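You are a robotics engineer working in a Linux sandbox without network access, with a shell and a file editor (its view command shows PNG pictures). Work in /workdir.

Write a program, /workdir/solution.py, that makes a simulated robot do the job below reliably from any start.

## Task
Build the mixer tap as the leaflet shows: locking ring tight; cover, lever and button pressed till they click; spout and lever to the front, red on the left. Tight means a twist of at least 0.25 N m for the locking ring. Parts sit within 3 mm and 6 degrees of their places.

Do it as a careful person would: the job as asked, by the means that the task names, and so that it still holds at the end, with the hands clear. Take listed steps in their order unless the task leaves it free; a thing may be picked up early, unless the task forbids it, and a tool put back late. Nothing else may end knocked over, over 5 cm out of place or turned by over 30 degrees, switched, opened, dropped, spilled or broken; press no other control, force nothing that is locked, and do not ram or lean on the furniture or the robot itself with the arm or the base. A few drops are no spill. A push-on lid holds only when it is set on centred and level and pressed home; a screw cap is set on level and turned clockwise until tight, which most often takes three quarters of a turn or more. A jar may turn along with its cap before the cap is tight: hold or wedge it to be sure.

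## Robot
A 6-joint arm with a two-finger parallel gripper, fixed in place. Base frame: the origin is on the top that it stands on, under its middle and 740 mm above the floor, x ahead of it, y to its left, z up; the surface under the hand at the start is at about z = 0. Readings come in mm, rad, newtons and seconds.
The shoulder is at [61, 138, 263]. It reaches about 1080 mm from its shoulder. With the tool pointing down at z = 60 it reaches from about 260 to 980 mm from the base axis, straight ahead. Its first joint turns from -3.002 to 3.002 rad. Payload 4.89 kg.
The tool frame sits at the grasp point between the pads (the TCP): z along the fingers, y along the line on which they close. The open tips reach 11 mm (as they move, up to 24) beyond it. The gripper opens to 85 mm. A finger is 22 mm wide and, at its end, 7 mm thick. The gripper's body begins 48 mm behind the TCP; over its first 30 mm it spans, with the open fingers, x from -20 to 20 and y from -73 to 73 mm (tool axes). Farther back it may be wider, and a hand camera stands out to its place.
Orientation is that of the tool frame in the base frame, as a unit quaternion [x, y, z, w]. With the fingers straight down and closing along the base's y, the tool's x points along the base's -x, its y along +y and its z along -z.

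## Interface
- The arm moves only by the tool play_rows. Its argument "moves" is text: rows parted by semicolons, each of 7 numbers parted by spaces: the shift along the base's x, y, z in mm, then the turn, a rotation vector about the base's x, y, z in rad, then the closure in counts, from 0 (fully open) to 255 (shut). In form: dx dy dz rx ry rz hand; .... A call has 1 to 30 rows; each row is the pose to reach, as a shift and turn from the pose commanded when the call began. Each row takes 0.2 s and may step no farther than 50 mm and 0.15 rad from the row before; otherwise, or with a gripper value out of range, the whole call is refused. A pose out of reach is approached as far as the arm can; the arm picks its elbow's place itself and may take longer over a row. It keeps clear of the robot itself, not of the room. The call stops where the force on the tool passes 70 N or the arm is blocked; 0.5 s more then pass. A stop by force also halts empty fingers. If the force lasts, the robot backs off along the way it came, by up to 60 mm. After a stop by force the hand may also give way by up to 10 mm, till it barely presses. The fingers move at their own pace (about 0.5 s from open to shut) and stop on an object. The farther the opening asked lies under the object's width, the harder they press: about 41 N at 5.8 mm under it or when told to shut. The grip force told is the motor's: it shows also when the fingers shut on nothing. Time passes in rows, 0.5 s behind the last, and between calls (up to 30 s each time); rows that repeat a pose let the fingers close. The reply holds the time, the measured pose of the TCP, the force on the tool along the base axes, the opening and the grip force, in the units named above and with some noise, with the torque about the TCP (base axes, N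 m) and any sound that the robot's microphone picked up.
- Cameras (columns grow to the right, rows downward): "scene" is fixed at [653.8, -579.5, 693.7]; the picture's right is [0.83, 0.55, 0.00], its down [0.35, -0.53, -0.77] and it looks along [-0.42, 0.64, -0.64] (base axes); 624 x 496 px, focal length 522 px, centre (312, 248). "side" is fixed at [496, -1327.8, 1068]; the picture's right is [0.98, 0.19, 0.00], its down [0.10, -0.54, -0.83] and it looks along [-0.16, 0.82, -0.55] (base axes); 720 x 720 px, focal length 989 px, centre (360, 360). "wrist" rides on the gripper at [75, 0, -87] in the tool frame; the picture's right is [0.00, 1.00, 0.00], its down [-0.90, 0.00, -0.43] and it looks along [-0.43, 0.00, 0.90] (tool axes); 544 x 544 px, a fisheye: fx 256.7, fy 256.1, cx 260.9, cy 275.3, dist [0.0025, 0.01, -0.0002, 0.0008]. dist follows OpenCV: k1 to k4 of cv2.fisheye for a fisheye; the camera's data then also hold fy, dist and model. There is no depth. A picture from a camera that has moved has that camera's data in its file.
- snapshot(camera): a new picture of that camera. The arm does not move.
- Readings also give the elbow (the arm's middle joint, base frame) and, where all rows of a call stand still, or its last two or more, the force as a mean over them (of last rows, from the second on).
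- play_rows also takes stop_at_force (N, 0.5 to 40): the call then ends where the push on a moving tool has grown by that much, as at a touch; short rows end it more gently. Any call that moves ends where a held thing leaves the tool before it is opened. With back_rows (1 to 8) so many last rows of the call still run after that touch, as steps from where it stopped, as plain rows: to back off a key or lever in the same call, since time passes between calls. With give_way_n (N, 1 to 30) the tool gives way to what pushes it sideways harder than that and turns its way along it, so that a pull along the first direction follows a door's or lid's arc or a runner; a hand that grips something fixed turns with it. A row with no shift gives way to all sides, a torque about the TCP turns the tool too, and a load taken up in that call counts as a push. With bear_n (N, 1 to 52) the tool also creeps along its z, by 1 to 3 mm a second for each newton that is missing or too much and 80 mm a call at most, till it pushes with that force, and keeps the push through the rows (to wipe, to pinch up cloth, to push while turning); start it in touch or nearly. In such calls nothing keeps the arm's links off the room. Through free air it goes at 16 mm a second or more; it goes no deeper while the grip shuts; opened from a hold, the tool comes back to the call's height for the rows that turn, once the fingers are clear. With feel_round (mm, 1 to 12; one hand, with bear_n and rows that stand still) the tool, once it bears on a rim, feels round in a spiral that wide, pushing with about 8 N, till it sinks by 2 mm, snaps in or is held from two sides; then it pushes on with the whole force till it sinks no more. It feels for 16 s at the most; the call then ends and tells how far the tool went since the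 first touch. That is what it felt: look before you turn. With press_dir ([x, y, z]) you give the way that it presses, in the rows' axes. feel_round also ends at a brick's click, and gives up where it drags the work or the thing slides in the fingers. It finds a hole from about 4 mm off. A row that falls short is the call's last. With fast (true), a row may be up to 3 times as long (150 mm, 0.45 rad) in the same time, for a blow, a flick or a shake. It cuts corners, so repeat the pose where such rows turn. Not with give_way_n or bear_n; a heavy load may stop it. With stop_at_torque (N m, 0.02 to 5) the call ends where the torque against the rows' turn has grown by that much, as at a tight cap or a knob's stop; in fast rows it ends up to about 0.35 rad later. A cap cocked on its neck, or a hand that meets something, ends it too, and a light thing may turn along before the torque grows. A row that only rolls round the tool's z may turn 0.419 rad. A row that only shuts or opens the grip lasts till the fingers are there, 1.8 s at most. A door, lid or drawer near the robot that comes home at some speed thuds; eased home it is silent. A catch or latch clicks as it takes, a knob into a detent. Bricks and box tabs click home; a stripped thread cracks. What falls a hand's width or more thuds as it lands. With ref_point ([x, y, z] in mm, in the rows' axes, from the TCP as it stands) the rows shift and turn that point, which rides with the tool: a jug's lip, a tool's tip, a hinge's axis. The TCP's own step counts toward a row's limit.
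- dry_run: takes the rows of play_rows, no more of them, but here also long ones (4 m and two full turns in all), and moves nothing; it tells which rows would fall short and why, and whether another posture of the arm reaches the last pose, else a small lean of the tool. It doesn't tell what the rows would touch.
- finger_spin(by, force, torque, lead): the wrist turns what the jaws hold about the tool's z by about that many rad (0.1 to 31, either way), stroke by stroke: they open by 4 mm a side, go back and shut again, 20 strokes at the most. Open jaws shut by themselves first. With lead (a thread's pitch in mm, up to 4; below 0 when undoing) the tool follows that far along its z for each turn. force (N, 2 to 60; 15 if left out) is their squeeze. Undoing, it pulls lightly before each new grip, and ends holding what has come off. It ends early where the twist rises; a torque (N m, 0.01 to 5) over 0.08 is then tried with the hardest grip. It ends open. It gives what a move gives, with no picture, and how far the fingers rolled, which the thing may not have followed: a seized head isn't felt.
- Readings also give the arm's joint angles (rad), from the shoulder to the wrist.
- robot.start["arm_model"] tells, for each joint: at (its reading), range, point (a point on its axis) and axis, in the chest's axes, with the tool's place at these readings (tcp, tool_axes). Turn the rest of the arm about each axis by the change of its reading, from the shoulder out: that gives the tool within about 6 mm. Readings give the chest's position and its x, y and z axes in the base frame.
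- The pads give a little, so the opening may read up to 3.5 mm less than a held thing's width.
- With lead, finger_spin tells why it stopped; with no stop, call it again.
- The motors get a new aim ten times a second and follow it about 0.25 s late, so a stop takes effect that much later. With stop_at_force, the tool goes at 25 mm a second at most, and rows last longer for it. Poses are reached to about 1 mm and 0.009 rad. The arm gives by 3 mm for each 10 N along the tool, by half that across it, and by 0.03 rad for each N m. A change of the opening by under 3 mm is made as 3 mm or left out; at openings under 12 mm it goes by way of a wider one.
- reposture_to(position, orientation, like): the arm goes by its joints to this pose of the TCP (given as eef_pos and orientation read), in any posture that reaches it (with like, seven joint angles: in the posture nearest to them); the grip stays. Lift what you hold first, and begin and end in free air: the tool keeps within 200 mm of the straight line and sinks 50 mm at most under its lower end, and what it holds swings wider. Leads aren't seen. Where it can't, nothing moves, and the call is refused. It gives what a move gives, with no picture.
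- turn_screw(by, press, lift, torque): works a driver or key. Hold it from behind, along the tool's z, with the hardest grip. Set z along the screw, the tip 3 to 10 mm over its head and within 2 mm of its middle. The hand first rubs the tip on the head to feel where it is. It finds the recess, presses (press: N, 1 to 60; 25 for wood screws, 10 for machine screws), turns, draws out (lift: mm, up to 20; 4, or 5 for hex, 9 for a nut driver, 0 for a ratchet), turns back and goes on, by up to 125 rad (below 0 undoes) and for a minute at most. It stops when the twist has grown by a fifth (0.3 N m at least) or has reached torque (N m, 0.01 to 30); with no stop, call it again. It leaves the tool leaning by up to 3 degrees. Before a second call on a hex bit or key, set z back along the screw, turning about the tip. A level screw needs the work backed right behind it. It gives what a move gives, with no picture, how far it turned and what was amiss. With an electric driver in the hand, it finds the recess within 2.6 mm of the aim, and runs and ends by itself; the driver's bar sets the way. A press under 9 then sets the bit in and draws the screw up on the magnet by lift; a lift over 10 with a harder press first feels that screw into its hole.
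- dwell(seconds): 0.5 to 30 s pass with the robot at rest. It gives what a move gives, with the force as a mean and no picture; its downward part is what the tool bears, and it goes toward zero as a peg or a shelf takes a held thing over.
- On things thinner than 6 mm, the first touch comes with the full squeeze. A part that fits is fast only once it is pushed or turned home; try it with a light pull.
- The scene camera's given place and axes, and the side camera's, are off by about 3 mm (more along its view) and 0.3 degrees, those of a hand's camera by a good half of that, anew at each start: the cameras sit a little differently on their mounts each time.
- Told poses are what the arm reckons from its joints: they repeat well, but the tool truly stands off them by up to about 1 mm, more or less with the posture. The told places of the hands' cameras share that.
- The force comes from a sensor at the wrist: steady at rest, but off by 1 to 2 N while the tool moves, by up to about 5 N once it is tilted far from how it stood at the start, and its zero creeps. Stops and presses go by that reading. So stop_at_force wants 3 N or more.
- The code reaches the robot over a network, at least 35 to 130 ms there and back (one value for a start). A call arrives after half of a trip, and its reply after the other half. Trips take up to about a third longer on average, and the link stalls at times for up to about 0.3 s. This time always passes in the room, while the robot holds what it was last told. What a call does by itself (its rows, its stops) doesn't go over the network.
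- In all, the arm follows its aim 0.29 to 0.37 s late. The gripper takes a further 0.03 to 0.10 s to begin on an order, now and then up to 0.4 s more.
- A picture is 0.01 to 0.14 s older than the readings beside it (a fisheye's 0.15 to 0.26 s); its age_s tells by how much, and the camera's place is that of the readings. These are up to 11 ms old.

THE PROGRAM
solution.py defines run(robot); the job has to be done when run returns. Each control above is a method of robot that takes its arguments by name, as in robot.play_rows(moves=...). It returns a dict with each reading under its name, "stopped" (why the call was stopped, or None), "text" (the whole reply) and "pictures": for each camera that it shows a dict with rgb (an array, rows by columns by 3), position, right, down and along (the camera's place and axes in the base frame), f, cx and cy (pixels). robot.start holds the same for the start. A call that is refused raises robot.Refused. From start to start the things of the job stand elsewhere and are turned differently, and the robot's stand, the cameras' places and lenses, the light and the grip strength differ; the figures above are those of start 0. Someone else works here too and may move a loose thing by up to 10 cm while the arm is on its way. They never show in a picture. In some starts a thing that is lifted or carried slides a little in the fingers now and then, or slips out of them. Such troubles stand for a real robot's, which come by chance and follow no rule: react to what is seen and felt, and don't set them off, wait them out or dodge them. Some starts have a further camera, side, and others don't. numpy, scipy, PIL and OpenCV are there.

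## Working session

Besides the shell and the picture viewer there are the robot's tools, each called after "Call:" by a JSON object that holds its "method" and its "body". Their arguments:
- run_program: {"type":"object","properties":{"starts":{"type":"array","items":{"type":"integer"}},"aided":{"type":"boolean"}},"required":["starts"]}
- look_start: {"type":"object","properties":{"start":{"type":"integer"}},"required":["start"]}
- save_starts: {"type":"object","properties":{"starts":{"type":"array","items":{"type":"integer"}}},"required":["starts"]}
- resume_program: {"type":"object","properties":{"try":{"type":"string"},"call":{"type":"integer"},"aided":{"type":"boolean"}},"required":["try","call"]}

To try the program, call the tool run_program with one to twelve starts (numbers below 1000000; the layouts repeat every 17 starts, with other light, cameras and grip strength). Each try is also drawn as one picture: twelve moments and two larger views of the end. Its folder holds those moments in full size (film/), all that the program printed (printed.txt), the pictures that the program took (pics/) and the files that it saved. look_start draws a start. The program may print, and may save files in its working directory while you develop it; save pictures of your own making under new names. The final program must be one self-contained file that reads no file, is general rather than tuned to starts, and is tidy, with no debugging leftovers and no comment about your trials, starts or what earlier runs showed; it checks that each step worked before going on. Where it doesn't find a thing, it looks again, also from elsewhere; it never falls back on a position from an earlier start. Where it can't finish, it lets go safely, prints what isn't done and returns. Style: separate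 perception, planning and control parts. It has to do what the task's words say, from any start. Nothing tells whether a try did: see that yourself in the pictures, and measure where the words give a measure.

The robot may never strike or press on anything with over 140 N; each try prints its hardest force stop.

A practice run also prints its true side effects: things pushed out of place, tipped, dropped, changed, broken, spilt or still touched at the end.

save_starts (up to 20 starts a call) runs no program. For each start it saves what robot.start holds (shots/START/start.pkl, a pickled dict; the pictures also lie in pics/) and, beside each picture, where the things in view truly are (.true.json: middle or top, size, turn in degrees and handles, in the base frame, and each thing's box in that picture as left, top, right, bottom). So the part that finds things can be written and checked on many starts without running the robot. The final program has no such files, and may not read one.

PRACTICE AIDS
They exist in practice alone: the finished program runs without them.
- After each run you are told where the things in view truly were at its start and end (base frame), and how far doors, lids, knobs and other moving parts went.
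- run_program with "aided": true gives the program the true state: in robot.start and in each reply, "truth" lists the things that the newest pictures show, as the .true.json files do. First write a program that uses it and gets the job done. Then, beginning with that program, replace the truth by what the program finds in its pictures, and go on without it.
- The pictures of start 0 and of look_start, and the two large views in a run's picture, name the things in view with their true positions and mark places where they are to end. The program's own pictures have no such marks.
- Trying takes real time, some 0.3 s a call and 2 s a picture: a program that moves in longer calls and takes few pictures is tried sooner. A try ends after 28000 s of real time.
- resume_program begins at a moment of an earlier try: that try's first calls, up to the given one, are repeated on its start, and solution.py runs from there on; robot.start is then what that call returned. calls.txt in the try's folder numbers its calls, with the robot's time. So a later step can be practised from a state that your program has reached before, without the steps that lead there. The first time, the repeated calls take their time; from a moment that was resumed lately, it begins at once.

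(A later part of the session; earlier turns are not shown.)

Call:
{"method": "run_program", "body": {"starts": [17,18,19,20,23,25,26,32], "aided": true}}

```text
start 17: the program ran to its end; ended at 488 s after 212 calls; force stops 0; side effects: none; picture: runs/014_start17/film.png
truly, at the start (base frame, mm): slip ring middle [-10.0, 345.0, 19.0], turned -57.0 degrees; swivel spout middle [127.0, 284.0, 35.0], turned -57.0 degrees; ceramic cartridge middle [121.0, 391.0, 44.0], turned -152.0 degrees; locking ring middle [457.0, 9.0, 21.0], turned -79.0 degrees; dome cover middle [388.0, -81.0, 23.0], turned -77.0 degrees; tap lever middle [584.0, -108.0, 30.0], turned 29.0 degrees; index button middle [526.0, -187.0, 16.0], turned 54.0 degrees; leaflet middle [417.0, 368.0, 133.0], turned -46.0 degrees
truly, at the end (base frame, mm): slip ring middle [335.0, 165.0, 39.0], turned -86.0 degrees; swivel spout middle [166.0, 236.0, 21.0], turned 26.0 degrees; ceramic cartridge middle [97.0, 440.0, 44.0], turned -158.0 degrees; locking ring middle [457.0, 9.0, 21.0], turned -79.0 degrees; dome cover middle [388.0, -81.0, 23.0], turned -77.0 degrees; tap lever middle [584.0, -108.0, 30.0], turned 29.0 degrees; index button middle [526.0, -187.0, 16.0], turned 54.0 degrees; tap body middle [319.0, 149.0, 53.0], turned -45.0 degrees; leaflet middle [417.0, 368.0, 133.0], turned -46.0 degrees; lever board middle [513.0, -60.0, 11.0], turned -45.0 degrees
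 the first touch: [0.1, -0.5, -0.6]
      t424 [328.7 143.  143.7] F[-0.5 -0.4 -1.1] w52.0 
   felt gap 56.7
      t442 [334.6 141.4 143.1] F[-1.1  6.5  8.7] w52.0 the tool went since the first touch: [5.6, -1.8, -0.3]
      t443 [334.6 140.2 143.8] F[-1.9  1.   1.6] w52.0 
      t444 [334.9 139.2 143.9] F[-1.  -0.2 -1.6] w52.0 
   felt gap 56.9
Trying again: the spout does not go on.
      t448 [166.5 288.7  65.8] F[0.4 0.7 2.4] w51.6 
      t449 [166.1 288.1  60.2] F[-1.1 -0.6 -2.1] w51.6 stopped in row 4: FORCE; 's line, as far along as the tool got
      t451 [166.8 288.5  60.6] F[-0.4 -0.5  0.9] w63.2 
      t452 [166.9 288.6  96.9] F[-0.4  0.1  0.3] w63.2 
STEP spout
      t454 [223.9 362.6 129.9] F[-1.1  0.4  0.7] w85.2 
      picture
   TRUTH swivel spout [307.0, 132.0, 108.0] -> [166.0, 236.0, 21.0] yaw -22.0 26.0 tilt 90
   spot spout 0.16 [175.4 317.4  61.1] tilt 9.9 [3.0 9.0 1.1 | -0.5 0.0 71.9]
Trying again: the spout is not where it was.
      t457 [223.9 362.6 130. ] F[-0.8  0.4  0.8] w85.2 
STEP spout
      t459 [130.2 400.2 250.5] F[0.  0.2 0.3] w85.2 
      picture
survey 0 {'cartridge': ([123.0, 389.0, 8.0], 0.74), 'lever': ([564.0, -74.0, 10.0], 0.69), 'locking ring': ([457.0, 9.0, 8.0], 0.9), 'cover': ([388.0, -80.0, 8.0], 0.81), 'button': ([526.0, -187.0, 8.0], 0.66)}
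      t466 [409.4  78.2 249.9] F[-0.5  1.3  0.2] w85.2 
      t468 [ 571.9 -109.   250.1] F[-1.4  0.9  1.4] w85.2 
      picture
survey 1 {'cartridge': ([123.0, 389.0, 8.0], 0.74), 'lever': ([564.0, -74.0, 10.0], 0.73), 'locking ring': ([457.0, 9.0, 8.0], 0.91), 'cover': ([388.0, -80.0, 8.0], 0.81), 'button': ([526.0, -187.0, 8.0], 0.66)}
      t474 [367.1 120.1 249.8] F[-0.5 -0.1  0.7] w85.2 
      picture
survey 2 {'cartridge': ([123.0, 389.0, 8.0], 0.74), 'lever': ([564.0, -74.0, 10.0], 0.73), 'locking ring': ([457.0, 9.0, 8.0], 0.91), 'cover': ([388.0, -80.0, 8.0], 0.81), 'button': ([526.0, -187.0, 8.0], 0.66), 'spout': ([121.0, -73.0, 0.0], 0.45)}
Trying again: the spout is out of reach.
      t479 [367.3 120.  249.8] F[-0.3  0.2  0.7] w85.2 
STEP spout
Trying again: the spout is out of reach.
      t482 [367.3 120.  249.8] F[-0.2  0.1  0.7] w85.2 
STEP spout
Trying again: the spout is out of reach.
      t486 [367.3 120.  249.8] F[-0.6 -0.3  0.4] w85.2 
      t487 [367.3 120.  249.8] F[-0.4  0.   0.7] w85.2 
Stopped: the spout could not be fitted. Not done: spout, cartridge, locking ring, cover, lever, button
      t488 [367.1 120.1 280.3] F[-0.7  0.7  0.3] w85.2

start 18: the program ran to its end; ended at 355 s after 194 calls; force stops 0; side effects: none; picture: runs/014_start18/film.png
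truly, at the start (base frame, mm): slip ring middle [214.0, 236.0, 19.0], turned -79.0 degrees; swivel spout middle [319.0, 128.0, 35.0], turned -79.0 degrees; ceramic cartridge middle [383.0, 234.0, 44.0], turned -178.0 degrees; locking ring middle [211.0, -307.0, 21.0], turned 67.0 degrees; dome cover middle [241.0, -429.0, 23.0], turned -98.0 degrees; tap lever middle [366.0, -468.0, 30.0], turned -54.0 degrees; index button middle [241.0, -508.0, 16.0], turned -102.0 degrees; leaflet middle [561.0, -82.0, 133.0], turned -90.0 degrees; tap body middle [330.0, -120.0, 53.0], turned -90.0 degrees
truly, at the end (base frame, mm): slip ring middle [354.0, -120.0, 39.0], turned -108.0 degrees; swivel spout middle [302.0, -119.0, 70.0], turned -91.0 degrees; ceramic cartridge middle [351.0, -120.0, 111.0], turned -90.0 degrees; locking ring middle [353.0, -120.0, 108.0], turned 130.0 degrees; dome cover middle [353.0, -120.0, 112.0], turned -9.0 degrees; tap lever middle [313.0, -120.0, 153.0], turned -90.0 degrees; index button middle [353.0, -120.0, 160.0], turned -90.0 degrees; tap body middle [331.0, -120.0, 53.0], turned -90.0 degrees; leaflet middle [561.0, -82.0, 133.0], turned -90.0 degrees; spout board middle [285.0, 183.0, 19.0], turned -79.0 degrees; lever board middle [303.0, -425.0, 11.0], turned -98.0 degrees
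p 0.0
   ended off [-0.4 -0.7 -0. ]
      t320 [ 352.2 -120.2  160.7] F[-0.6  0.8  0.8] w52.9 
   clicked True
      t322 [ 351.1 -117.9  219.2] F[-0.8  0.5  0.7] w52.9 
      picture
   TRUTH tap lever [312.0, -119.0, 184.0] -> [313.0, -120.0, 153.0] yaw -90.0 -90.0 tilt 0
   plate 0.52 [-0.1 0.5 0.0 | 0.0 0.0 -0.1]
   seated spout 0.00 [0.1 0.4 -0.8 | 0.2 0.0 0.2]
   seated lever 0.68 [-0.1 0.2 -1.3 | -0.2 -0.2 -0.2]
STEP button
      t327 [ 246.2 -583.6   91.8] F[-1.1  0.9  0.6] w85.1 
      t328 [ 246.5 -583.2   92.1] F[-1.   0.8  0.7] w85.1 
      picture
   spot button 0.93 [ 239.9 -507.7   23.9] tilt 0.7 [0.5 0.3 1.7 | 0.1 -0.1 -0.2]
   grip yaw 0 lean 0 room 160.0
      t331 [ 240.1 -507.8   90.7] F[-1.   0.1  0.5] w85.1 
      picture
   both 0.86 [ 239.9 -507.6   23.7] tilt 1.1 [0.0 0.1 -0.2 | 0.5 0.8 0.1]
      t333 [ 240.1 -507.1   59.3] F[-0.3  0.6  0.8] w30.3 
      t334 [ 240.3 -507.3   41.7] F[-0.3  0.9  1. ] w30.3 
      t336 [ 240.3 -507.3   41.9] F[-0.4  0.9  1.2] w30.3 
      t337 [ 240.3 -507.3   41.8] F[-0.2  0.8  1.3] w18.1 
      picture
      t341 [ 322.7 -220.4  164.4] F[-1.1  1.1  1.3] w18.1 
      t343 [ 352.  -119.3  207.2] F[-1.  -0.3  1. ] w18.1 
      picture
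   TRUTH index button [241.0, -507.0, 16.0] -> [353.0, -119.0, 182.0] yaw -102.0 -90.0 tilt 2
   plate 0.57 [-0.1 0.4 0.0 | -0.0 0.0 -0.0]
   hand button close 0.77 [-0.3 0.1 -0.2 | 0.0 0.0 0.1] loose 0.78 [0.5 0.1 -0.9 | 0.6 5.0 0.2]
      t344 [ 351.8 -120.6  214.3] F[-0.4  1.5  0.5] w18.1 
      t346 [ 351.8 -120.5  197.6] F[-0.4  0.8  0.9] w18.1 
   aim off [-0.25 -0.18] goal z 185.0
      t347 [ 352.  -120.6  190. ] F[-0.8  1.2  0.3] w18.1 stopped in row 6: FORCE; 's line, as far along as the tool got
   lowered gap 5.0
      t349 [ 352.1 -120.3  184.7] F[-0.2  0.   2. ] w18.1 the tool went since the first touch: [0.0, 0.1, -0.8] / heard: snap / stopped in row 6: it sank and bears again, or is held from two sides; the commanded pose is now the measured one
   felt gap -0.3
   ended off [-0.   0.   0.3]
      t350 [ 352.1 -120.3  184.6] F[-1.   0.4  1.6] w30.7 
   clicked True
      t352 [ 352.  -120.1  227.4] F[-0.8  0.2  0.2] w30.7 
      picture
   TRUTH index button [353.0, -119.0, 182.0] -> [353.0, -120.0, 160.0] yaw -90.0 -90.0 tilt 0
   plate 0.52 [-0.2 -0.1 -0.0 | -0.0 0.0 -0.0]
   seated spout 0.06 [-0.1 -0.7 0.0 | -0.3 0.3 0.2]
   seated button 0.35 [-0.0 0.1 0.7 | -0.0 0.1 -0.0]
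The tap is built.
      t355 [ 352.5 -120.2  279.6] F[-0.6  0.5  0.4] w30.7

start 19: the program ran to its end; ended at 430 s after 250 calls; force stops 0; side effects: none; picture: runs/014_start19/film.png
truly, at the start (base frame, mm): slip ring middle [227.0, 401.0, 19.0], turned -88.0 degrees; swivel spout middle [315.0, 280.0, 35.0], turned -88.0 degrees; ceramic cartridge middle [313.0, 342.0, 44.0], turned -160.0 degrees; locking ring middle [326.0, -96.0, 21.0], turned 51.0 degrees; dome cover middle [422.0, -276.0, 23.0], turned -34.0 degrees; tap lever middle [368.0, -178.0, 30.0], turned 93.0 degrees; index button middle [253.0, -308.0, 16.0], turned -6.0 degrees; leaflet middle [561.0, 84.0, 133.0], turned -91.0 degrees; tap body middle [331.0, 80.0, 53.0], turned -90.0 degrees; lever board middle [320.0, -205.0, 11.0], turned -90.0 degrees
truly, at the end (base frame, mm): slip ring middle [353.0, 80.0, 39.0], turned -128.0 degrees; swivel spout middle [302.0, 74.0, 70.0], turned -84.0 degrees; ceramic cartridge middle [352.0, 80.0, 111.0], turned -90.0 degrees; locking ring middle [353.0, 80.0, 108.0], turned 77.0 degrees; dome cover middle [353.0, 80.0, 112.0], turned -113.0 degrees; tap lever middle [313.0, 80.0, 153.0], turned -90.0 degrees; index button middle [353.0, 80.0, 160.0], turned -91.0 degrees; tap body middle [330.0, 80.0, 53.0], turned -90.0 degrees; leaflet middle [561.0, 84.0, 133.0], turned -91.0 degrees; spout board middle [297.0, 336.0, 19.0], turned -87.0 degrees; lever board middle [322.0, -205.0, 11.0], turned -90.0 degrees
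9.3] F[ 2.7  1.3 -1. ] w39.7 
   pressed gap -2.2
   ended off [-0.8 -0.1  2.2]
      t391 [353.3  79.8 159. ] F[-0.7  0.6 -0.1] w52.5 
   clicked True
      t392 [350.2  79.7 218.9] F[-0.8  0.3 -0.5] w52.5 
      picture
   TRUTH tap lever [311.0, 80.0, 182.0] -> [313.0, 80.0, 153.0] yaw -89.0 -90.0 tilt 0
   plate 0.52 [0.3 -0.2 -0.0 | 0.0 0.0 -0.0]
   seated spout 0.00 [-0.3 -0.1 0.6 | 0.1 -0.0 0.8]
   seated lever 0.71 [-0.7 0.1 -1.7 | 0.2 0.2 0.5]
STEP button
      t398 [ 264.9 -382.3   91.7] F[-0.7  0.5  0.2] w85.3 
      picture
   spot button 0.93 [ 255.4 -309.2   23.7] tilt 0.4 [3.8 -0.8 1.3 | 0.0 0.1 1.5]
   grip yaw -15 lean 0 room 80.7
      t403 [ 257.8 -327.5   90.4] F[-0.8  0.   0.1] w85.3 
      t405 [ 255.5 -309.5   89.7] F[-0.3  0.6 -0.1] w85.3 
      picture
   both 0.84 [ 255.2 -309.1   22.5] tilt 0.3 [-0.2 0.0 -1.1 | -0.1 0.3 0.3]
      t407 [ 255.3 -308.9   59.1] F[-0.8  0.   0.2] w31.3 
      t408 [ 255.5 -309.2   40.5] F[-0.7  0.2  0.7] w31.3 
      t410 [ 255.5 -309.2   40.5] F[-0.6  0.1  0.2] w31.3 
      t411 [ 255.5 -309.2   40.5] F[-0.8  0.4  0.5] w18.1 
      picture
      t415 [354.1 -30.4 160.8] F[-0.4  0.  -0.2] w18.1 
      t417 [351.6  80.1 207.1] F[-0.9 -0.1  0.1] w18.1 
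      picture
   TRUTH index button [256.0, -309.0, 17.0] -> [352.0, 80.0, 184.0] yaw -6.0 -91.0 tilt 4
   plate 0.58 [-0.4 0.2 -0.0 | -0.0 0.0 -0.0]
   hand button close 0.71 [-0.3 -0.1 -0.2 | 0.0 0.0 -0.0] loose 0.70 [1.6 -0.2 -3.8 | 1.1 0.5 0.5]
      t419 [351.5  79.9 213.7] F[-0.9  0.  -0.3] w18.1 
      t420 [351.   79.6 197.7] F[-0.8  0.2  0.6] w18.1 
   aim off [-0.38 -0.19] goal z 184.7
      t422 [352.   79.9 188.4] F[-0.5  1.3  0.7] w18.1 stopped in row 6: FORCE; 's line, as far along as the tool got
   lowered gap 3.7
      t425 [352.4  80.4 183.4] F[0.3 0.2 0.8] w18.1 the tool went since the first touch: [0.3, -0.1, -0.6] / heard: snap / stopped in row 6: it sank and bears again, or is held from two sides; the commanded pose is now the measured one
   felt gap -1.3
   ended off [-0.8  0.9  1.3]
      t426 [352.4  80.4 183.4] F[-1.2  0.6  0.1] w30.9 
   clicked True
      t428 [351.4  79.2 226.6] F[-1.1  0.5  0. ] w30.9 
      picture
   TRUTH index button [352.0, 80.0, 184.0] -> [353.0, 80.0, 160.0] yaw -91.0 -91.0 tilt 0
   plate 0.55 [-0.0 0.0 0.0 | -0.0 0.0 -0.0]
   seated spout 0.13 [-0.1 0.2 1.2 | 0.4 0.1 0.6]
   seated button 0.32 [-0.1 -0.1 1.0 | -0.1 0.1 -0.1]
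The tap is built.
      t430 [351.2  79.3 280.3] F[-1.   0.6 -0.3] w30.9

start 20: the program ran to its end; ended at 554 s after 269 calls; force stops 0; side effects: none; picture: runs/014_start20/film.png
truly, at the start (base frame, mm): slip ring middle [-10.0, 363.0, 19.0], turned -54.0 degrees; swivel spout middle [130.0, 310.0, 35.0], turned -54.0 degrees; ceramic cartridge middle [107.0, 387.0, 44.0], turned 105.0 degrees; locking ring middle [452.0, 57.0, 21.0], turned -39.0 degrees; dome cover middle [400.0, -72.0, 23.0], turned -169.0 degrees; tap lever middle [575.0, -20.0, 30.0], turned 82.0 degrees; index button middle [395.0, 34.0, 16.0], turned -10.0 degrees; spout board middle [77.0, 345.0, 19.0], turned -54.0 degrees; leaflet middle [440.0, 341.0, 133.0], turned -45.0 degrees; tap body middle [283.0, 184.0, 53.0], turned -45.0 degrees
truly, at the end (base frame, mm): slip ring middle [299.0, 201.0, 39.0], turned -90.0 degrees; swivel spout middle [262.0, 165.0, 70.0], turned -46.0 degrees; ceramic cartridge middle [297.0, 199.0, 111.0], turned -44.0 degrees; locking ring middle [299.0, 200.0, 108.0], turned -6.0 degrees; dome cover middle [299.0, 200.0, 111.0], turned -90.0 degrees; tap lever middle [270.0, 172.0, 153.0], turned -44.0 degrees; index button middle [294.0, 197.0, 167.0], turned -46.0 degrees; tap body middle [283.0, 185.0, 53.0], turned -45.0 degrees; leaflet middle [440.0, 341.0, 133.0], turned -45.0 degrees; spout board middle [81.0, 345.0, 19.0], turned -54.0 degrees; lever board middle [477.0, -25.0, 11.0], turned -45.0 degrees
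ouch: [-1.0, -0.7, -14.2] / heard: snap / stopped in row 6: it sank and bears again, or is held from two sides; the commanded pose is now the measured one
   felt gap 1.5
   ended off [ 1.7  0.6 -1.5]
      t517 [297.6 200.  160.5] F[-0.4  1.3 -0.4] w52.2 
   clicked True
      t519 [300.4 202.2 219.1] F[-0.7  0.9 -0.8] w52.2 
      picture
   TRUTH tap lever [272.0, 174.0, 183.0] -> [270.0, 172.0, 153.0] yaw -46.0 -44.0 tilt 0
   plate 0.53 [0.8 0.1 0.0 | -0.0 0.0 0.1]
   seated spout 0.00 [0.3 0.3 -1.2 | -0.0 0.3 0.7]
   seated lever 0.66 [0.5 0.0 -0.9 | 0.1 0.0 0.6]
STEP button
      t523 [468.1  12.7  91.9] F[-1.5  1.4 -0.5] w84.7 
      picture
   spot button 0.92 [395.5  34.3  23.8] tilt 0.2 [-0.7 -0.4 1.5 | 0.0 0.1 1.8]
   grip yaw 0 lean 0 room 73.3
      t527 [395.3  34.2  90.2] F[-0.1  1.  -0.2] w84.7 
      picture
   both 0.10 [395.5  34.3  23.1] tilt 0.4 [-0.0 -0.0 -0.6 | 0.3 0.5 0.2]
      t528 [402.5  53.2  93.4] F[-0.7  0.9 -0.5] w84.7 
      picture
   again 0.58
      t530 [395.7  34.4  90. ] F[-0.8  1.4 -0.2] w84.7 
      t531 [395.4  34.6  59.5] F[-0.8  1.2 -0.5] w30.7 
      t533 [395.2  34.7  42.5] F[-0.4  0.7 -0.3] w30.7 
      t534 [395.2  34.7  42.6] F[-0.4  0.9 -0.2] w30.7 
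      t535 [395.2  34.7  42.5] F[-0.8  0.6 -0.2] w18.1 
      picture
      t539 [299.7 201.5 208.2] F[-0.7  0.8 -0.5] w18.1 
      picture
   TRUTH index button [395.0, 34.0, 17.0] -> [300.0, 201.0, 183.0] yaw -11.0 -46.0 tilt 3
   plate 0.57 [0.0 -0.3 0.0 | -0.0 0.0 -0.1]
   hand button close 0.64 [-0.3 -0.5 -0.1 | -0.0 0.0 -0.0] loose 0.74 [-6.6 -0.7 8.5 | -0.2 -1.4 0.1]
      t540 [294.4 198.1 223.7] F[-0.2  1.  -0.9] w18.1 
      t542 [294.7 198.2 207.5] F[-0.8  0.7 -0.4] w18.1 
   aim off [0.04 0.25] goal z 194.5
      t544 [294.8 198.1 191.9] F[-0.6  1.1 -0.1] w18.1 stopped in row 7: FORCE; 's line, as far along as the tool got
   lowered gap -2.6
      t546 [294.9 198.2 191.8] F[-4.2  0.1 11.9] w18.1 
      t547 [294.9 198.2 191.8] F[-0.8  0.9  0.1] w18.1 
   pressed gap -2.7
   ended off [-0.4  0.   2.7]
      t548 [294.9 198.2 191.8] F[-0.8  1.  -0.3] w30.3 
   clicked False
      t550 [299.4 201.  226.7] F[-0.8  0.9 -0.9] w30.3 
      picture
   TRUTH index button [300.0, 201.0, 183.0] -> [294.0, 197.0, 167.0] yaw -46.0 -46.0 tilt 0
   plate 0.52 [-0.1 -0.1 0.0 | 0.0 0.0 0.0]
   seated spout 0.00 [0.3 0.6 -1.8 | 0.3 0.1 1.0]
   seated button 0.27 [0.4 -0.3 -2.0 | -0.1 0.0 1.4]
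The tap is built.
      t554 [299.  200.8 279.9] F[-0.6  0.6 -0.3] w30.7

start 23: the program ran to its end; ended at 363 s after 214 calls; force stops 0; side effects: none; picture: runs/014_start23/film.png
truly, at the start (base frame, mm): slip ring middle [848.0, -214.0, 19.0], turned -168.0 degrees; swivel spout middle [744.0, -322.0, 35.0], turned -167.0 degrees; ceramic cartridge middle [820.0, -290.0, 44.0], turned -68.0 degrees; locking ring middle [304.0, -221.0, 21.0], turned -137.0 degrees; dome cover middle [257.0, -389.0, 23.0], turned -74.0 degrees; tap lever middle [133.0, -322.0, 30.0], turned -23.0 degrees; index button middle [238.0, -214.0, 16.0], turned 77.0 degrees; tap body middle [480.0, -331.0, 53.0], turned 180.0 degrees; leaflet middle [479.0, -558.0, 133.0], turned -180.0 degrees; lever board middle [195.0, -320.0, 11.0], turned 180.0 degrees; spout board middle [798.0, -287.0, 19.0], turned -168.0 degrees
truly, at the end (base frame, mm): slip ring middle [479.0, -354.0, 39.0], turned 159.0 degrees; swivel spout middle [480.0, -302.0, 70.0], turned 179.0 degrees; ceramic cartridge middle [479.0, -352.0, 111.0], turned 180.0 degrees; locking ring middle [479.0, -353.0, 108.0], turned 180.0 degrees; dome cover middle [479.0, -353.0, 111.0], turned -92.0 degrees; tap lever middle [479.0, -314.0, 153.0], turned -179.0 degrees; index button middle [479.0, -348.0, 167.0], turned 180.0 degrees; tap body middle [480.0, -331.0, 53.0], turned 180.0 degrees; leaflet middle [479.0, -558.0, 133.0], turned -180.0 degrees; lever board middle [195.0, -320.0, 11.0], turned -180.0 degrees; spout board middle [797.0, -286.0, 19.0], turned -168.0 degrees
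-352.4  159.5] F[-1.7 -3.8 -1.8] w40.0 
   pressed gap -2.2
   ended off [-0.8  0.2  2.3]
      t321 [ 480.1 -351.4  159.2] F[-0.8 -0.4 -0.3] w51.8 
   clicked True
      t323 [ 478.7 -352.4  219.5] F[-0.5  0.  -0.4] w51.8 
      picture
   TRUTH tap lever [478.0, -315.0, 182.0] -> [478.0, -314.0, 153.0] yaw -179.0 -179.0 tilt 0
   plate 0.53 [0.0 -0.1 0.0 | -0.0 -0.0 -0.1]
   seated spout 0.18 [0.0 -0.0 0.4 | 0.3 0.0 -0.6]
   seated lever 0.63 [-0.1 0.1 -0.8 | 0.2 -0.3 0.4]
STEP button
      t327 [ 251.9 -287.3   92.3] F[ 0.1 -0.6 -0.2] w85.3 
      picture
   spot button 0.91 [ 236.5 -214.6   22.7] tilt 0.9 [-0.5 -0.1 0.8 | -0.1 -0.0 -0.4]
   grip yaw 0 lean 11 room 66.1
      t334 [ 243.7 -222.9   90. ] F[ 0.2 -0.3 -1.4] w85.0 
      t335 [ 240.6 -214.8   89.6] F[-0.2 -1.  -0.7] w85.0 
      picture
   both 0.82 [ 236.5 -214.5   22.8] tilt 1.1 [0.0 0.2 0.1 | -0.1 -0.9 -0.1]
      t337 [ 240.7 -215.4   60.4] F[ 0.2  0.1 -1.1] w31.3 
      t339 [ 240.5 -215.6   42.7] F[ 0.4 -1.  -0.3] w31.3 
      t340 [ 240.5 -215.6   42.7] F[ 0.4 -0.7 -0.3] w31.3 
      t341 [ 240.8 -215.7   41.8] F[ 0.1 -0.5 -0.9] w18.0 
      picture
      t345 [ 433.5 -324.4  216.9] F[-0.2  0.4 -0.6] w18.0 
      t347 [ 477.7 -349.4  208.8] F[-0.6  0.3  0.1] w18.0 
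      picture
   TRUTH index button [238.0, -215.0, 17.0] -> [477.0, -352.0, 184.0] yaw 77.0 179.0 tilt 3
   plate 0.60 [-0.3 0.4 -0.0 | 0.0 -0.0 0.0]
   hand button close 0.62 [-0.5 -0.5 -0.4 | 0.0 0.0 -0.0] loose 0.77 [-4.0 -1.3 4.2 | 1.5 0.9 -0.2]
      t348 [ 478.2 -344.9  218.9] F[-0.4 -0.3 -0.7] w18.0 
      t349 [ 478.2 -345.   202.8] F[-1.   0.1  0.1] w18.0 
   aim off [-0.12 -0.36] goal z 190.1
      t352 [ 478.3 -345.3  191.3] F[-0.4  0.5  0.5] w18.0 stopped in row 7: FORCE; 's line, as far along as the tool got
   lowered gap 1.2
      t354 [ 478.2 -345.2  191.3] F[-3.2  2.  11.8] w18.0 
      t355 [ 478.2 -345.3  191.3] F[-1.6  0.8  5.4] w18.0 
      t356 [ 478.5 -344.9  191.3] F[-0.7  0.2  0.9] w18.0 
   pressed gap 1.2
   ended off [-0.5  0.2 -1.1]
      t357 [ 478.5 -344.9  191.3] F[-0.9  0.2  0. ] w31.0 
   clicked False
      t359 [ 477.  -353.9  227.5] F[ 0.   0.1 -1.2] w31.0 
      picture
   TRUTH index button [477.0, -352.0, 184.0] -> [479.0, -348.0, 167.0] yaw 179.0 180.0 tilt 0
   plate 0.55 [0.1 -0.2 -0.0 | -0.0 -0.0 0.1]
   seated spout 0.13 [-0.6 0.1 -2.2 | 0.2 0.6 1.4]
   seated button 0.47 [0.5 0.4 -1.4 | -0.0 0.1 1.5]
The tap is built.
      t363 [ 477.3 -353.7  279.5] F[-0.1 -0.2 -0.9] w31.0

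start 25: the program ran to its end; ended at 416 s after 227 calls; force stops 0; side effects: none; picture: runs/014_start25/film.png
truly, at the start (base frame, mm): slip ring middle [832.0, -216.0, 19.0], turned 167.0 degrees; swivel spout middle [692.0, -269.0, 35.0], turned 167.0 degrees; ceramic cartridge middle [845.0, -301.0, 44.0], turned 88.0 degrees; locking ring middle [148.0, -252.0, 21.0], turned -10.0 degrees; dome cover middle [236.0, -256.0, 23.0], turned 20.0 degrees; tap lever middle [118.0, -347.0, 30.0], turned 97.0 degrees; index button middle [210.0, -323.0, 16.0], turned -116.0 degrees; leaflet middle [449.0, -536.0, 133.0], turned -177.0 degrees; tap body middle [480.0, -330.0, 53.0], turned -180.0 degrees; lever board middle [198.0, -284.0, 11.0], turned -176.0 degrees
truly, at the end (base frame, mm): slip ring middle [480.0, -353.0, 39.0], turned 103.0 degrees; swivel spout middle [480.0, -302.0, 70.0], turned 179.0 degrees; ceramic cartridge middle [480.0, -351.0, 111.0], turned -179.0 degrees; locking ring middle [480.0, -353.0, 108.0], turned -26.0 degrees; dome cover middle [480.0, -353.0, 112.0], turned 0.0 degrees; tap lever middle [478.0, -313.0, 153.0], turned -178.0 degrees; index button middle [480.0, -353.0, 161.0], turned 174.0 degrees; tap body middle [480.0, -330.0, 53.0], turned 180.0 degrees; leaflet middle [449.0, -536.0, 133.0], turned -177.0 degrees; spout board middle [755.0, -261.0, 19.0], turned 167.0 degrees; lever board middle [198.0, -284.0, 11.0], turned -176.0 degrees
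82.1 -349.6  157.5] F[ 0.8 -0.1 -0.8] w40.0 
   pressed gap -3.9
   ended off [-1.7  0.2  3.8]
      t373 [ 482.1 -349.7  157.5] F[ 0.7 -0.3  0.4] w52.0 
   clicked True
      t377 [ 480.5 -352.4  207.2] F[ 0.2  0.1 -0.1] w52.0 
      t380 [ 479.5 -353.6  219.2] F[ 0.5 -0.1 -0.6] w52.0 
      picture
   TRUTH tap lever [479.0, -315.0, 187.0] -> [478.0, -313.0, 153.0] yaw -180.0 -178.0 tilt 0
   plate 0.55 [0.4 0.1 -0.0 | 0.0 0.0 -0.0]
   seated spout 0.00 [-0.9 0.8 -1.5 | 0.5 0.4 -0.3]
   seated lever 0.63 [-0.1 0.2 -1.1 | 0.3 -0.2 0.4]
STEP button
      t385 [ 214.2 -398.3   92.5] F[ 0.6 -0.3 -0.1] w85.1 
      picture
   spot button 0.93 [ 210.5 -323.8   23.4] tilt 0.2 [0.4 -0.0 1.1 | 0.1 -0.1 -1.1]
   grip yaw 0 lean 0 room 41.4
      t388 [ 210.3 -323.9   89.3] F[ 0.1 -0.9 -0.5] w85.1 
      picture
   both 0.84 [ 210.6 -323.6   21.8] tilt 0.6 [0.1 0.2 -1.6 | 0.1 -0.5 0.1]
      t390 [ 210.2 -323.7   58. ] F[0.4 0.3 0.2] w31.2 
      t392 [ 210.4 -324.    39.6] F[ 0.3 -0.3  0.3] w31.2 
      t393 [ 210.5 -323.9   39.6] F[ 0.5 -0.5  0.1] w31.2 
      t394 [ 210.5 -323.9   39.5] F[ 0.6 -0.4  0.2] w17.9 
      picture
      t398 [ 467.8 -351.6  218.4] F[-0.1  0.  -0.5] w17.9 
      t400 [ 480.  -353.   206.8] F[ 0.3 -0.7 -0.1] w17.9 
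      picture
   TRUTH index button [210.0, -324.0, 17.0] -> [480.0, -353.0, 184.0] yaw -116.0 -179.0 tilt 3
   plate 0.62 [-0.3 0.3 0.0 | -0.0 0.0 -0.0]
   hand button close 0.41 [-0.0 -0.5 -0.0 | -0.0 -0.0 0.2] loose 0.78 [-4.3 -1.1 3.3 | -0.9 -0.4 -0.5]
      t401 [ 480.5 -348.9  217. ] F[ 0.4 -0.3 -0.1] w17.9 
      t403 [ 480.4 -349.4  201. ] F[ 0.6  0.1 -0.2] w17.9 
   aim off [-0.27 -0.19] goal z 188.1
      t405 [ 480.9 -349.3  189. ] F[ 0.8 -0.3  0.7] w17.9 stopped in row 7: FORCE; 's line, as far along as the tool got
   lowered gap 0.9
      t407 [ 481.2 -349.6  188.7] F[-1.1  2.  12.3] w17.9 
      t408 [ 480.9 -349.4  188.8] F[ 0.6 -0.2  2.9] w17.9 
      t409 [ 480.9 -349.3  188.8] F[ 0.7 -0.1  0.4] w17.9 
   pressed gap 0.7
   ended off [-0.1  0.2 -0.7]
      t411 [ 480.8 -349.4  188.8] F[ 0.7 -0.4  0.1] w30.7 
   clicked False
      t412 [ 478.8 -353.4  227.5] F[ 0.1 -0.4 -0.3] w30.7 
      picture
   TRUTH index button [480.0, -353.0, 184.0] -> [480.0, -353.0, 161.0] yaw -179.0 174.0 tilt 0
   plate 0.55 [0.1 -0.2 0.0 | 0.0 0.0 0.1]
   seated spout 0.00 [0.1 1.1 1.1 | 0.6 0.1 -0.4]
   seated button 0.42 [0.0 -0.0 1.3 | 0.0 0.2 -5.8]
The tap is built.
      t416 [ 478.7 -353.3  280.2] F[ 0.6 -0.5 -0.5] w30.7

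start 26: the program ran to its end; ended at 358 s after 193 calls; force stops 0; side effects: none; picture: runs/014_start26/film.png
truly, at the start (base frame, mm): slip ring middle [231.0, 856.0, 19.0], turned -104.0 degrees; swivel spout middle [281.0, 714.0, 35.0], turned -104.0 degrees; ceramic cartridge middle [227.0, 793.0, 44.0], turned -13.0 degrees; locking ring middle [389.0, 302.0, 21.0], turned 99.0 degrees; dome cover middle [397.0, 90.0, 23.0], turned 17.0 degrees; tap lever middle [316.0, 103.0, 30.0], turned -2.0 degrees; index button middle [405.0, 180.0, 16.0], turned 143.0 degrees
truly, at the end (base frame, mm): slip ring middle [354.0, 478.0, 39.0], turned 164.0 degrees; swivel spout middle [303.0, 480.0, 70.0], turned -91.0 degrees; ceramic cartridge middle [352.0, 479.0, 111.0], turned -90.0 degrees; locking ring middle [354.0, 479.0, 108.0], turned 69.0 degrees; dome cover middle [354.0, 479.0, 111.0], turned 14.0 degrees; tap lever middle [314.0, 479.0, 153.0], turned -90.0 degrees; index button middle [354.0, 479.0, 160.0], turned -90.0 degrees; tap body middle [331.0, 479.0, 53.0], turned -90.0 degrees; leaflet middle [554.0, 481.0, 133.0], turned -89.0 degrees; lever board middle [309.0, 200.0, 11.0], turned -92.0 degrees; spout board middle [274.0, 778.0, 19.0], turned -104.0 degrees
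 5.3] w39.6 
      t319 [353.4 479.6 158.5] F[ 2.5 -2.   0.4] w39.6 
   pressed gap -1.7
   ended off [-0.4  1.2  1.7]
      t320 [352.7 480.3 158.5] F[0.1 0.4 0. ] w52.5 
   clicked True
      t322 [352.  478.3 218.6] F[ 0.3  0.3 -0.8] w52.5 
      picture
   TRUTH tap lever [313.0, 478.0, 183.0] -> [314.0, 479.0, 153.0] yaw -90.0 -90.0 tilt 0
   plate 0.58 [0.0 0.1 0.0 | -0.0 0.0 0.1]
   seated spout 0.09 [-0.2 -0.1 1.4 | 0.4 0.0 0.1]
   seated lever 0.77 [-0.2 -0.5 -1.4 | 0.2 0.2 0.6]
STEP button
      t325 [477.9 188.8  92.1] F[0.3 0.2 0.5] w85.1 
      picture
   spot button 0.94 [404.5 179.1  23.9] tilt 0.4 [0.4 0.6 1.6 | -0.1 -0.1 0.9]
   grip yaw 135 lean 0 room 17.1
      t328 [404.7 179.2  90.8] F[0.7 0.  0.2] w85.1 
      picture
   both 0.85 [404.5 179.   22.4] tilt 0.4 [-0.0 -0.1 -1.5 | -0.1 -0.4 -0.4]
      t330 [404.7 179.2  58.3] F[-0.2 -0.1  0.2] w30.4 
      t332 [404.9 179.4  40.7] F[ 0.4 -0.1  0.4] w30.4 
      t333 [405.  179.4  40.9] F[ 0.6 -0.3  0.2] w30.4 
      t334 [404.9 179.4  40.8] F[0.3 0.  0. ] w17.5 
      picture
      t338 [365.6 403.1 165.1] F[ 0.5 -0.3 -0.2] w17.5 
      t340 [352.6 478.5 207.4] F[ 0.8 -0.6 -0.2] w17.5 
      picture
   TRUTH index button [405.0, 179.0, 16.0] -> [352.0, 479.0, 183.0] yaw 143.0 -90.0 tilt 0
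   plate 0.52 [-0.3 -0.2 0.0 | 0.0 -0.0 0.0]
   hand button close 0.58 [-0.6 0.2 -0.4 | 0.0 0.0 0.0] loose 0.62 [-0.4 0.9 -1.9 | 0.3 -3.6 -0.6]
      t343 [354.1 478.6 213.9] F[ 0.3  0.  -0.6] w17.5 
      t345 [353.7 478.4 198.3] F[ 0.8 -0.1  0. ] w17.5 
   aim off [0.42 0.07] goal z 185.1
      t346 [353.9 479.1 188.9] F[ 0.1  1.7 -0.8] w17.5 stopped in row 6: FORCE; 's line, as far along as the tool got
   lowered gap 3.8
      t349 [353.7 479.6 184.2] F[0.9 1.  1.1] w17.5 the tool went since the first touch: [0.4, 0.4, -0.7] / heard: snap / stopped in row 6: it sank and bears again, or is held from two sides; the commanded pose is now the measured one
   felt gap -0.9
   ended off [-0.6 -1.2  0.9]
      t350 [353.7 479.6 184.2] F[0.4 0.5 0.2] w30.7 
   clicked True
      t354 [352.9 478.6 217.5] F[-0.3 -0.4 -0.5] w30.7 
      t356 [353.6 478.3 227.1] F[ 0.2 -0.1 -0.5] w30.7 
      picture
   TRUTH index button [352.0, 479.0, 183.0] -> [354.0, 479.0, 160.0] yaw -90.0 -90.0 tilt 0
   plate 0.58 [0.6 -0.0 -0.0 | 0.0 -0.0 0.1]
   seated spout 0.13 [-0.1 -0.3 0.3 | 0.4 0.1 0.3]
   seated button 0.40 [0.1 -0.4 1.4 | -0.0 0.2 -0.1]
The tap is built.
      t358 [353.2 477.8 280.1] F[ 0.1  0.  -0.5] w30.7

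start 32: the program ran to its end; ended at 498 s after 307 calls; force stops 0; side effects: none; picture: runs/014_start32/film.png
truly, at the start (base frame, mm): slip ring middle [253.0, 525.0, 19.0], turned -89.0 degrees; swivel spout middle [339.0, 402.0, 35.0], turned -88.0 degrees; ceramic cartridge middle [291.0, 463.0, 44.0], turned 71.0 degrees; locking ring middle [236.0, -90.0, 21.0], turned -143.0 degrees; dome cover middle [364.0, -104.0, 23.0], turned -178.0 degrees; tap lever middle [373.0, -197.0, 30.0], turned 98.0 degrees; index button middle [429.0, -93.0, 16.0], turned -135.0 degrees; leaflet middle [558.0, 187.0, 133.0], turned -92.0 degrees; tap body middle [331.0, 180.0, 53.0], turned -90.0 degrees; spout board middle [315.0, 461.0, 19.0], turned -89.0 degrees
truly, at the end (base frame, mm): slip ring middle [386.0, 167.0, 39.0], turned -160.0 degrees; swivel spout middle [335.0, 170.0, 70.0], turned -93.0 degrees; ceramic cartridge middle [385.0, 167.0, 111.0], turned -90.0 degrees; locking ring middle [386.0, 167.0, 108.0], turned -63.0 degrees; dome cover middle [386.0, 167.0, 111.0], turned -136.0 degrees; tap lever middle [346.0, 167.0, 153.0], turned -90.0 degrees; index button middle [385.0, 167.0, 161.0], turned -90.0 degrees; leaflet middle [558.0, 187.0, 133.0], turned -92.0 degrees; tap body middle [363.0, 168.0, 53.0], turned -92.0 degrees; lever board middle [320.0, -105.0, 11.0], turned -90.0 degrees; spout board middle [314.0, 461.0, 19.0], turned -89.0 degrees
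3 172. ] F[1.3 0.2 0.2] w39.6 the tool went since the first touch: [3.5, 0.4, -7.7] / stopped in row 6: it sank and bears again, or is held from two sides; the commanded pose is now the measured one
   felt gap 1.0
      t462 [388.4 167.5 164.3] F[4.7 0.6 9.5] w39.6 
      t463 [388.4 167.5 164.3] F[6.6 0.9 1.2] w39.6 
   pressed gap -6.7
   ended off [-6.7  0.9  5.6]
      t465 [388.5 167.5 164.2] F[0.6 0.3 0.2] w52.5 
   clicked False
      t466 [382.  166.2 217.8] F[-0.1  0.7 -0.3] w52.5 
      picture
   TRUTH tap lever [343.0, 168.0, 182.0] -> [345.0, 167.0, 153.0] yaw -92.0 -90.0 tilt 4
   plate 0.50 [-0.1 -0.1 0.0 | -0.0 0.0 0.1]
   seated spout 0.00 [0.1 0.5 -0.3 | 0.4 -0.2 -0.6]
   seated lever 0.72 [0.7 -0.6 2.6 | 0.3 0.7 1.5]
STEP button
      t472 [ 486.5 -135.    92.9] F[0.4 0.7 0.4] w85.1 
      t473 [ 486.4 -134.7   92.9] F[0.4 0.6 0.4] w85.1 
      picture
   spot button 0.92 [428.3 -93.5  23.8] tilt 0.4 [2.8 -1.3 0.4 | 0.1 -0.1 1.0]
   grip yaw 30 lean 0 room -1.5
      t477 [427.9 -93.7  89.7] F[0.4 0.5 0.5] w85.1 
      picture
   both 0.86 [428.3 -93.5  22.6] tilt 0.6 [0.0 -0.1 -1.1 | -0.3 -0.1 -0.4]
      t478 [427.7 -93.6  58.1] F[-0.2  0.7  0.4] w30.7 
      t480 [427.6 -93.7  40.5] F[0.2 0.4 0.1] w30.7 
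      t481 [427.5 -93.6  40.5] F[0.3 0.6 0.1] w30.7 
      t482 [427.5 -93.6  40.4] F[0.6 0.3 0.2] w18.1 
      picture
      t486 [388.9 131.9 212.7] F[0.5 0.7 0.2] w18.1 
      t488 [383.7 165.6 207. ] F[0.8 0.1 0.5] w18.1 
      picture
   TRUTH index button [428.0, -94.0, 17.0] -> [384.0, 166.0, 183.0] yaw -132.0 -90.0 tilt 2
   plate 0.58 [0.1 -0.1 0.0 | -0.0 -0.0 -0.1]
   hand button close 0.68 [0.2 -0.1 0.1 | 0.0 -0.0 -0.2] loose 0.70 [-0.6 -0.0 1.8 | -1.3 3.2 -2.7]
      t489 [383.3 166.4 213.7] F[ 0.5  0.7 -0.3] w18.1 
      t490 [383.8 166.2 197.8] F[0.1 0.6 0.3] w18.1 
   aim off [-0.21 -0.02] goal z 185.0
      t493 [385.  166.5 184.7] F[0.9 0.3 1.3] w18.1 heard: snap / stopped in row 7: FORCE; 's line, as far along as the tool got
   lowered gap -0.3
   ended off [-1.  -0.2  0.3]
      t494 [384.1 166.1 184.6] F[0.3 0.5 0.3] w30.7 
   clicked True
      t496 [384.5 166.6 226.8] F[0.1 0.4 0. ] w30.7 
      picture
   TRUTH index button [384.0, 166.0, 183.0] -> [385.0, 167.0, 161.0] yaw -90.0 -90.0 tilt 1
   plate 0.55 [0.2 -0.1 0.0 | -0.0 0.0 0.1]
   seated spout 0.25 [0.2 0.1 0.2 | 0.1 0.5 -0.4]
   seated button 0.48 [-0.1 -0.0 1.1 | -0.0 0.1 2.9]
The tap is built.
      t498 [384.5 166.5 280.2] F[ 0.5  0.6 -0.1] w30.7
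```

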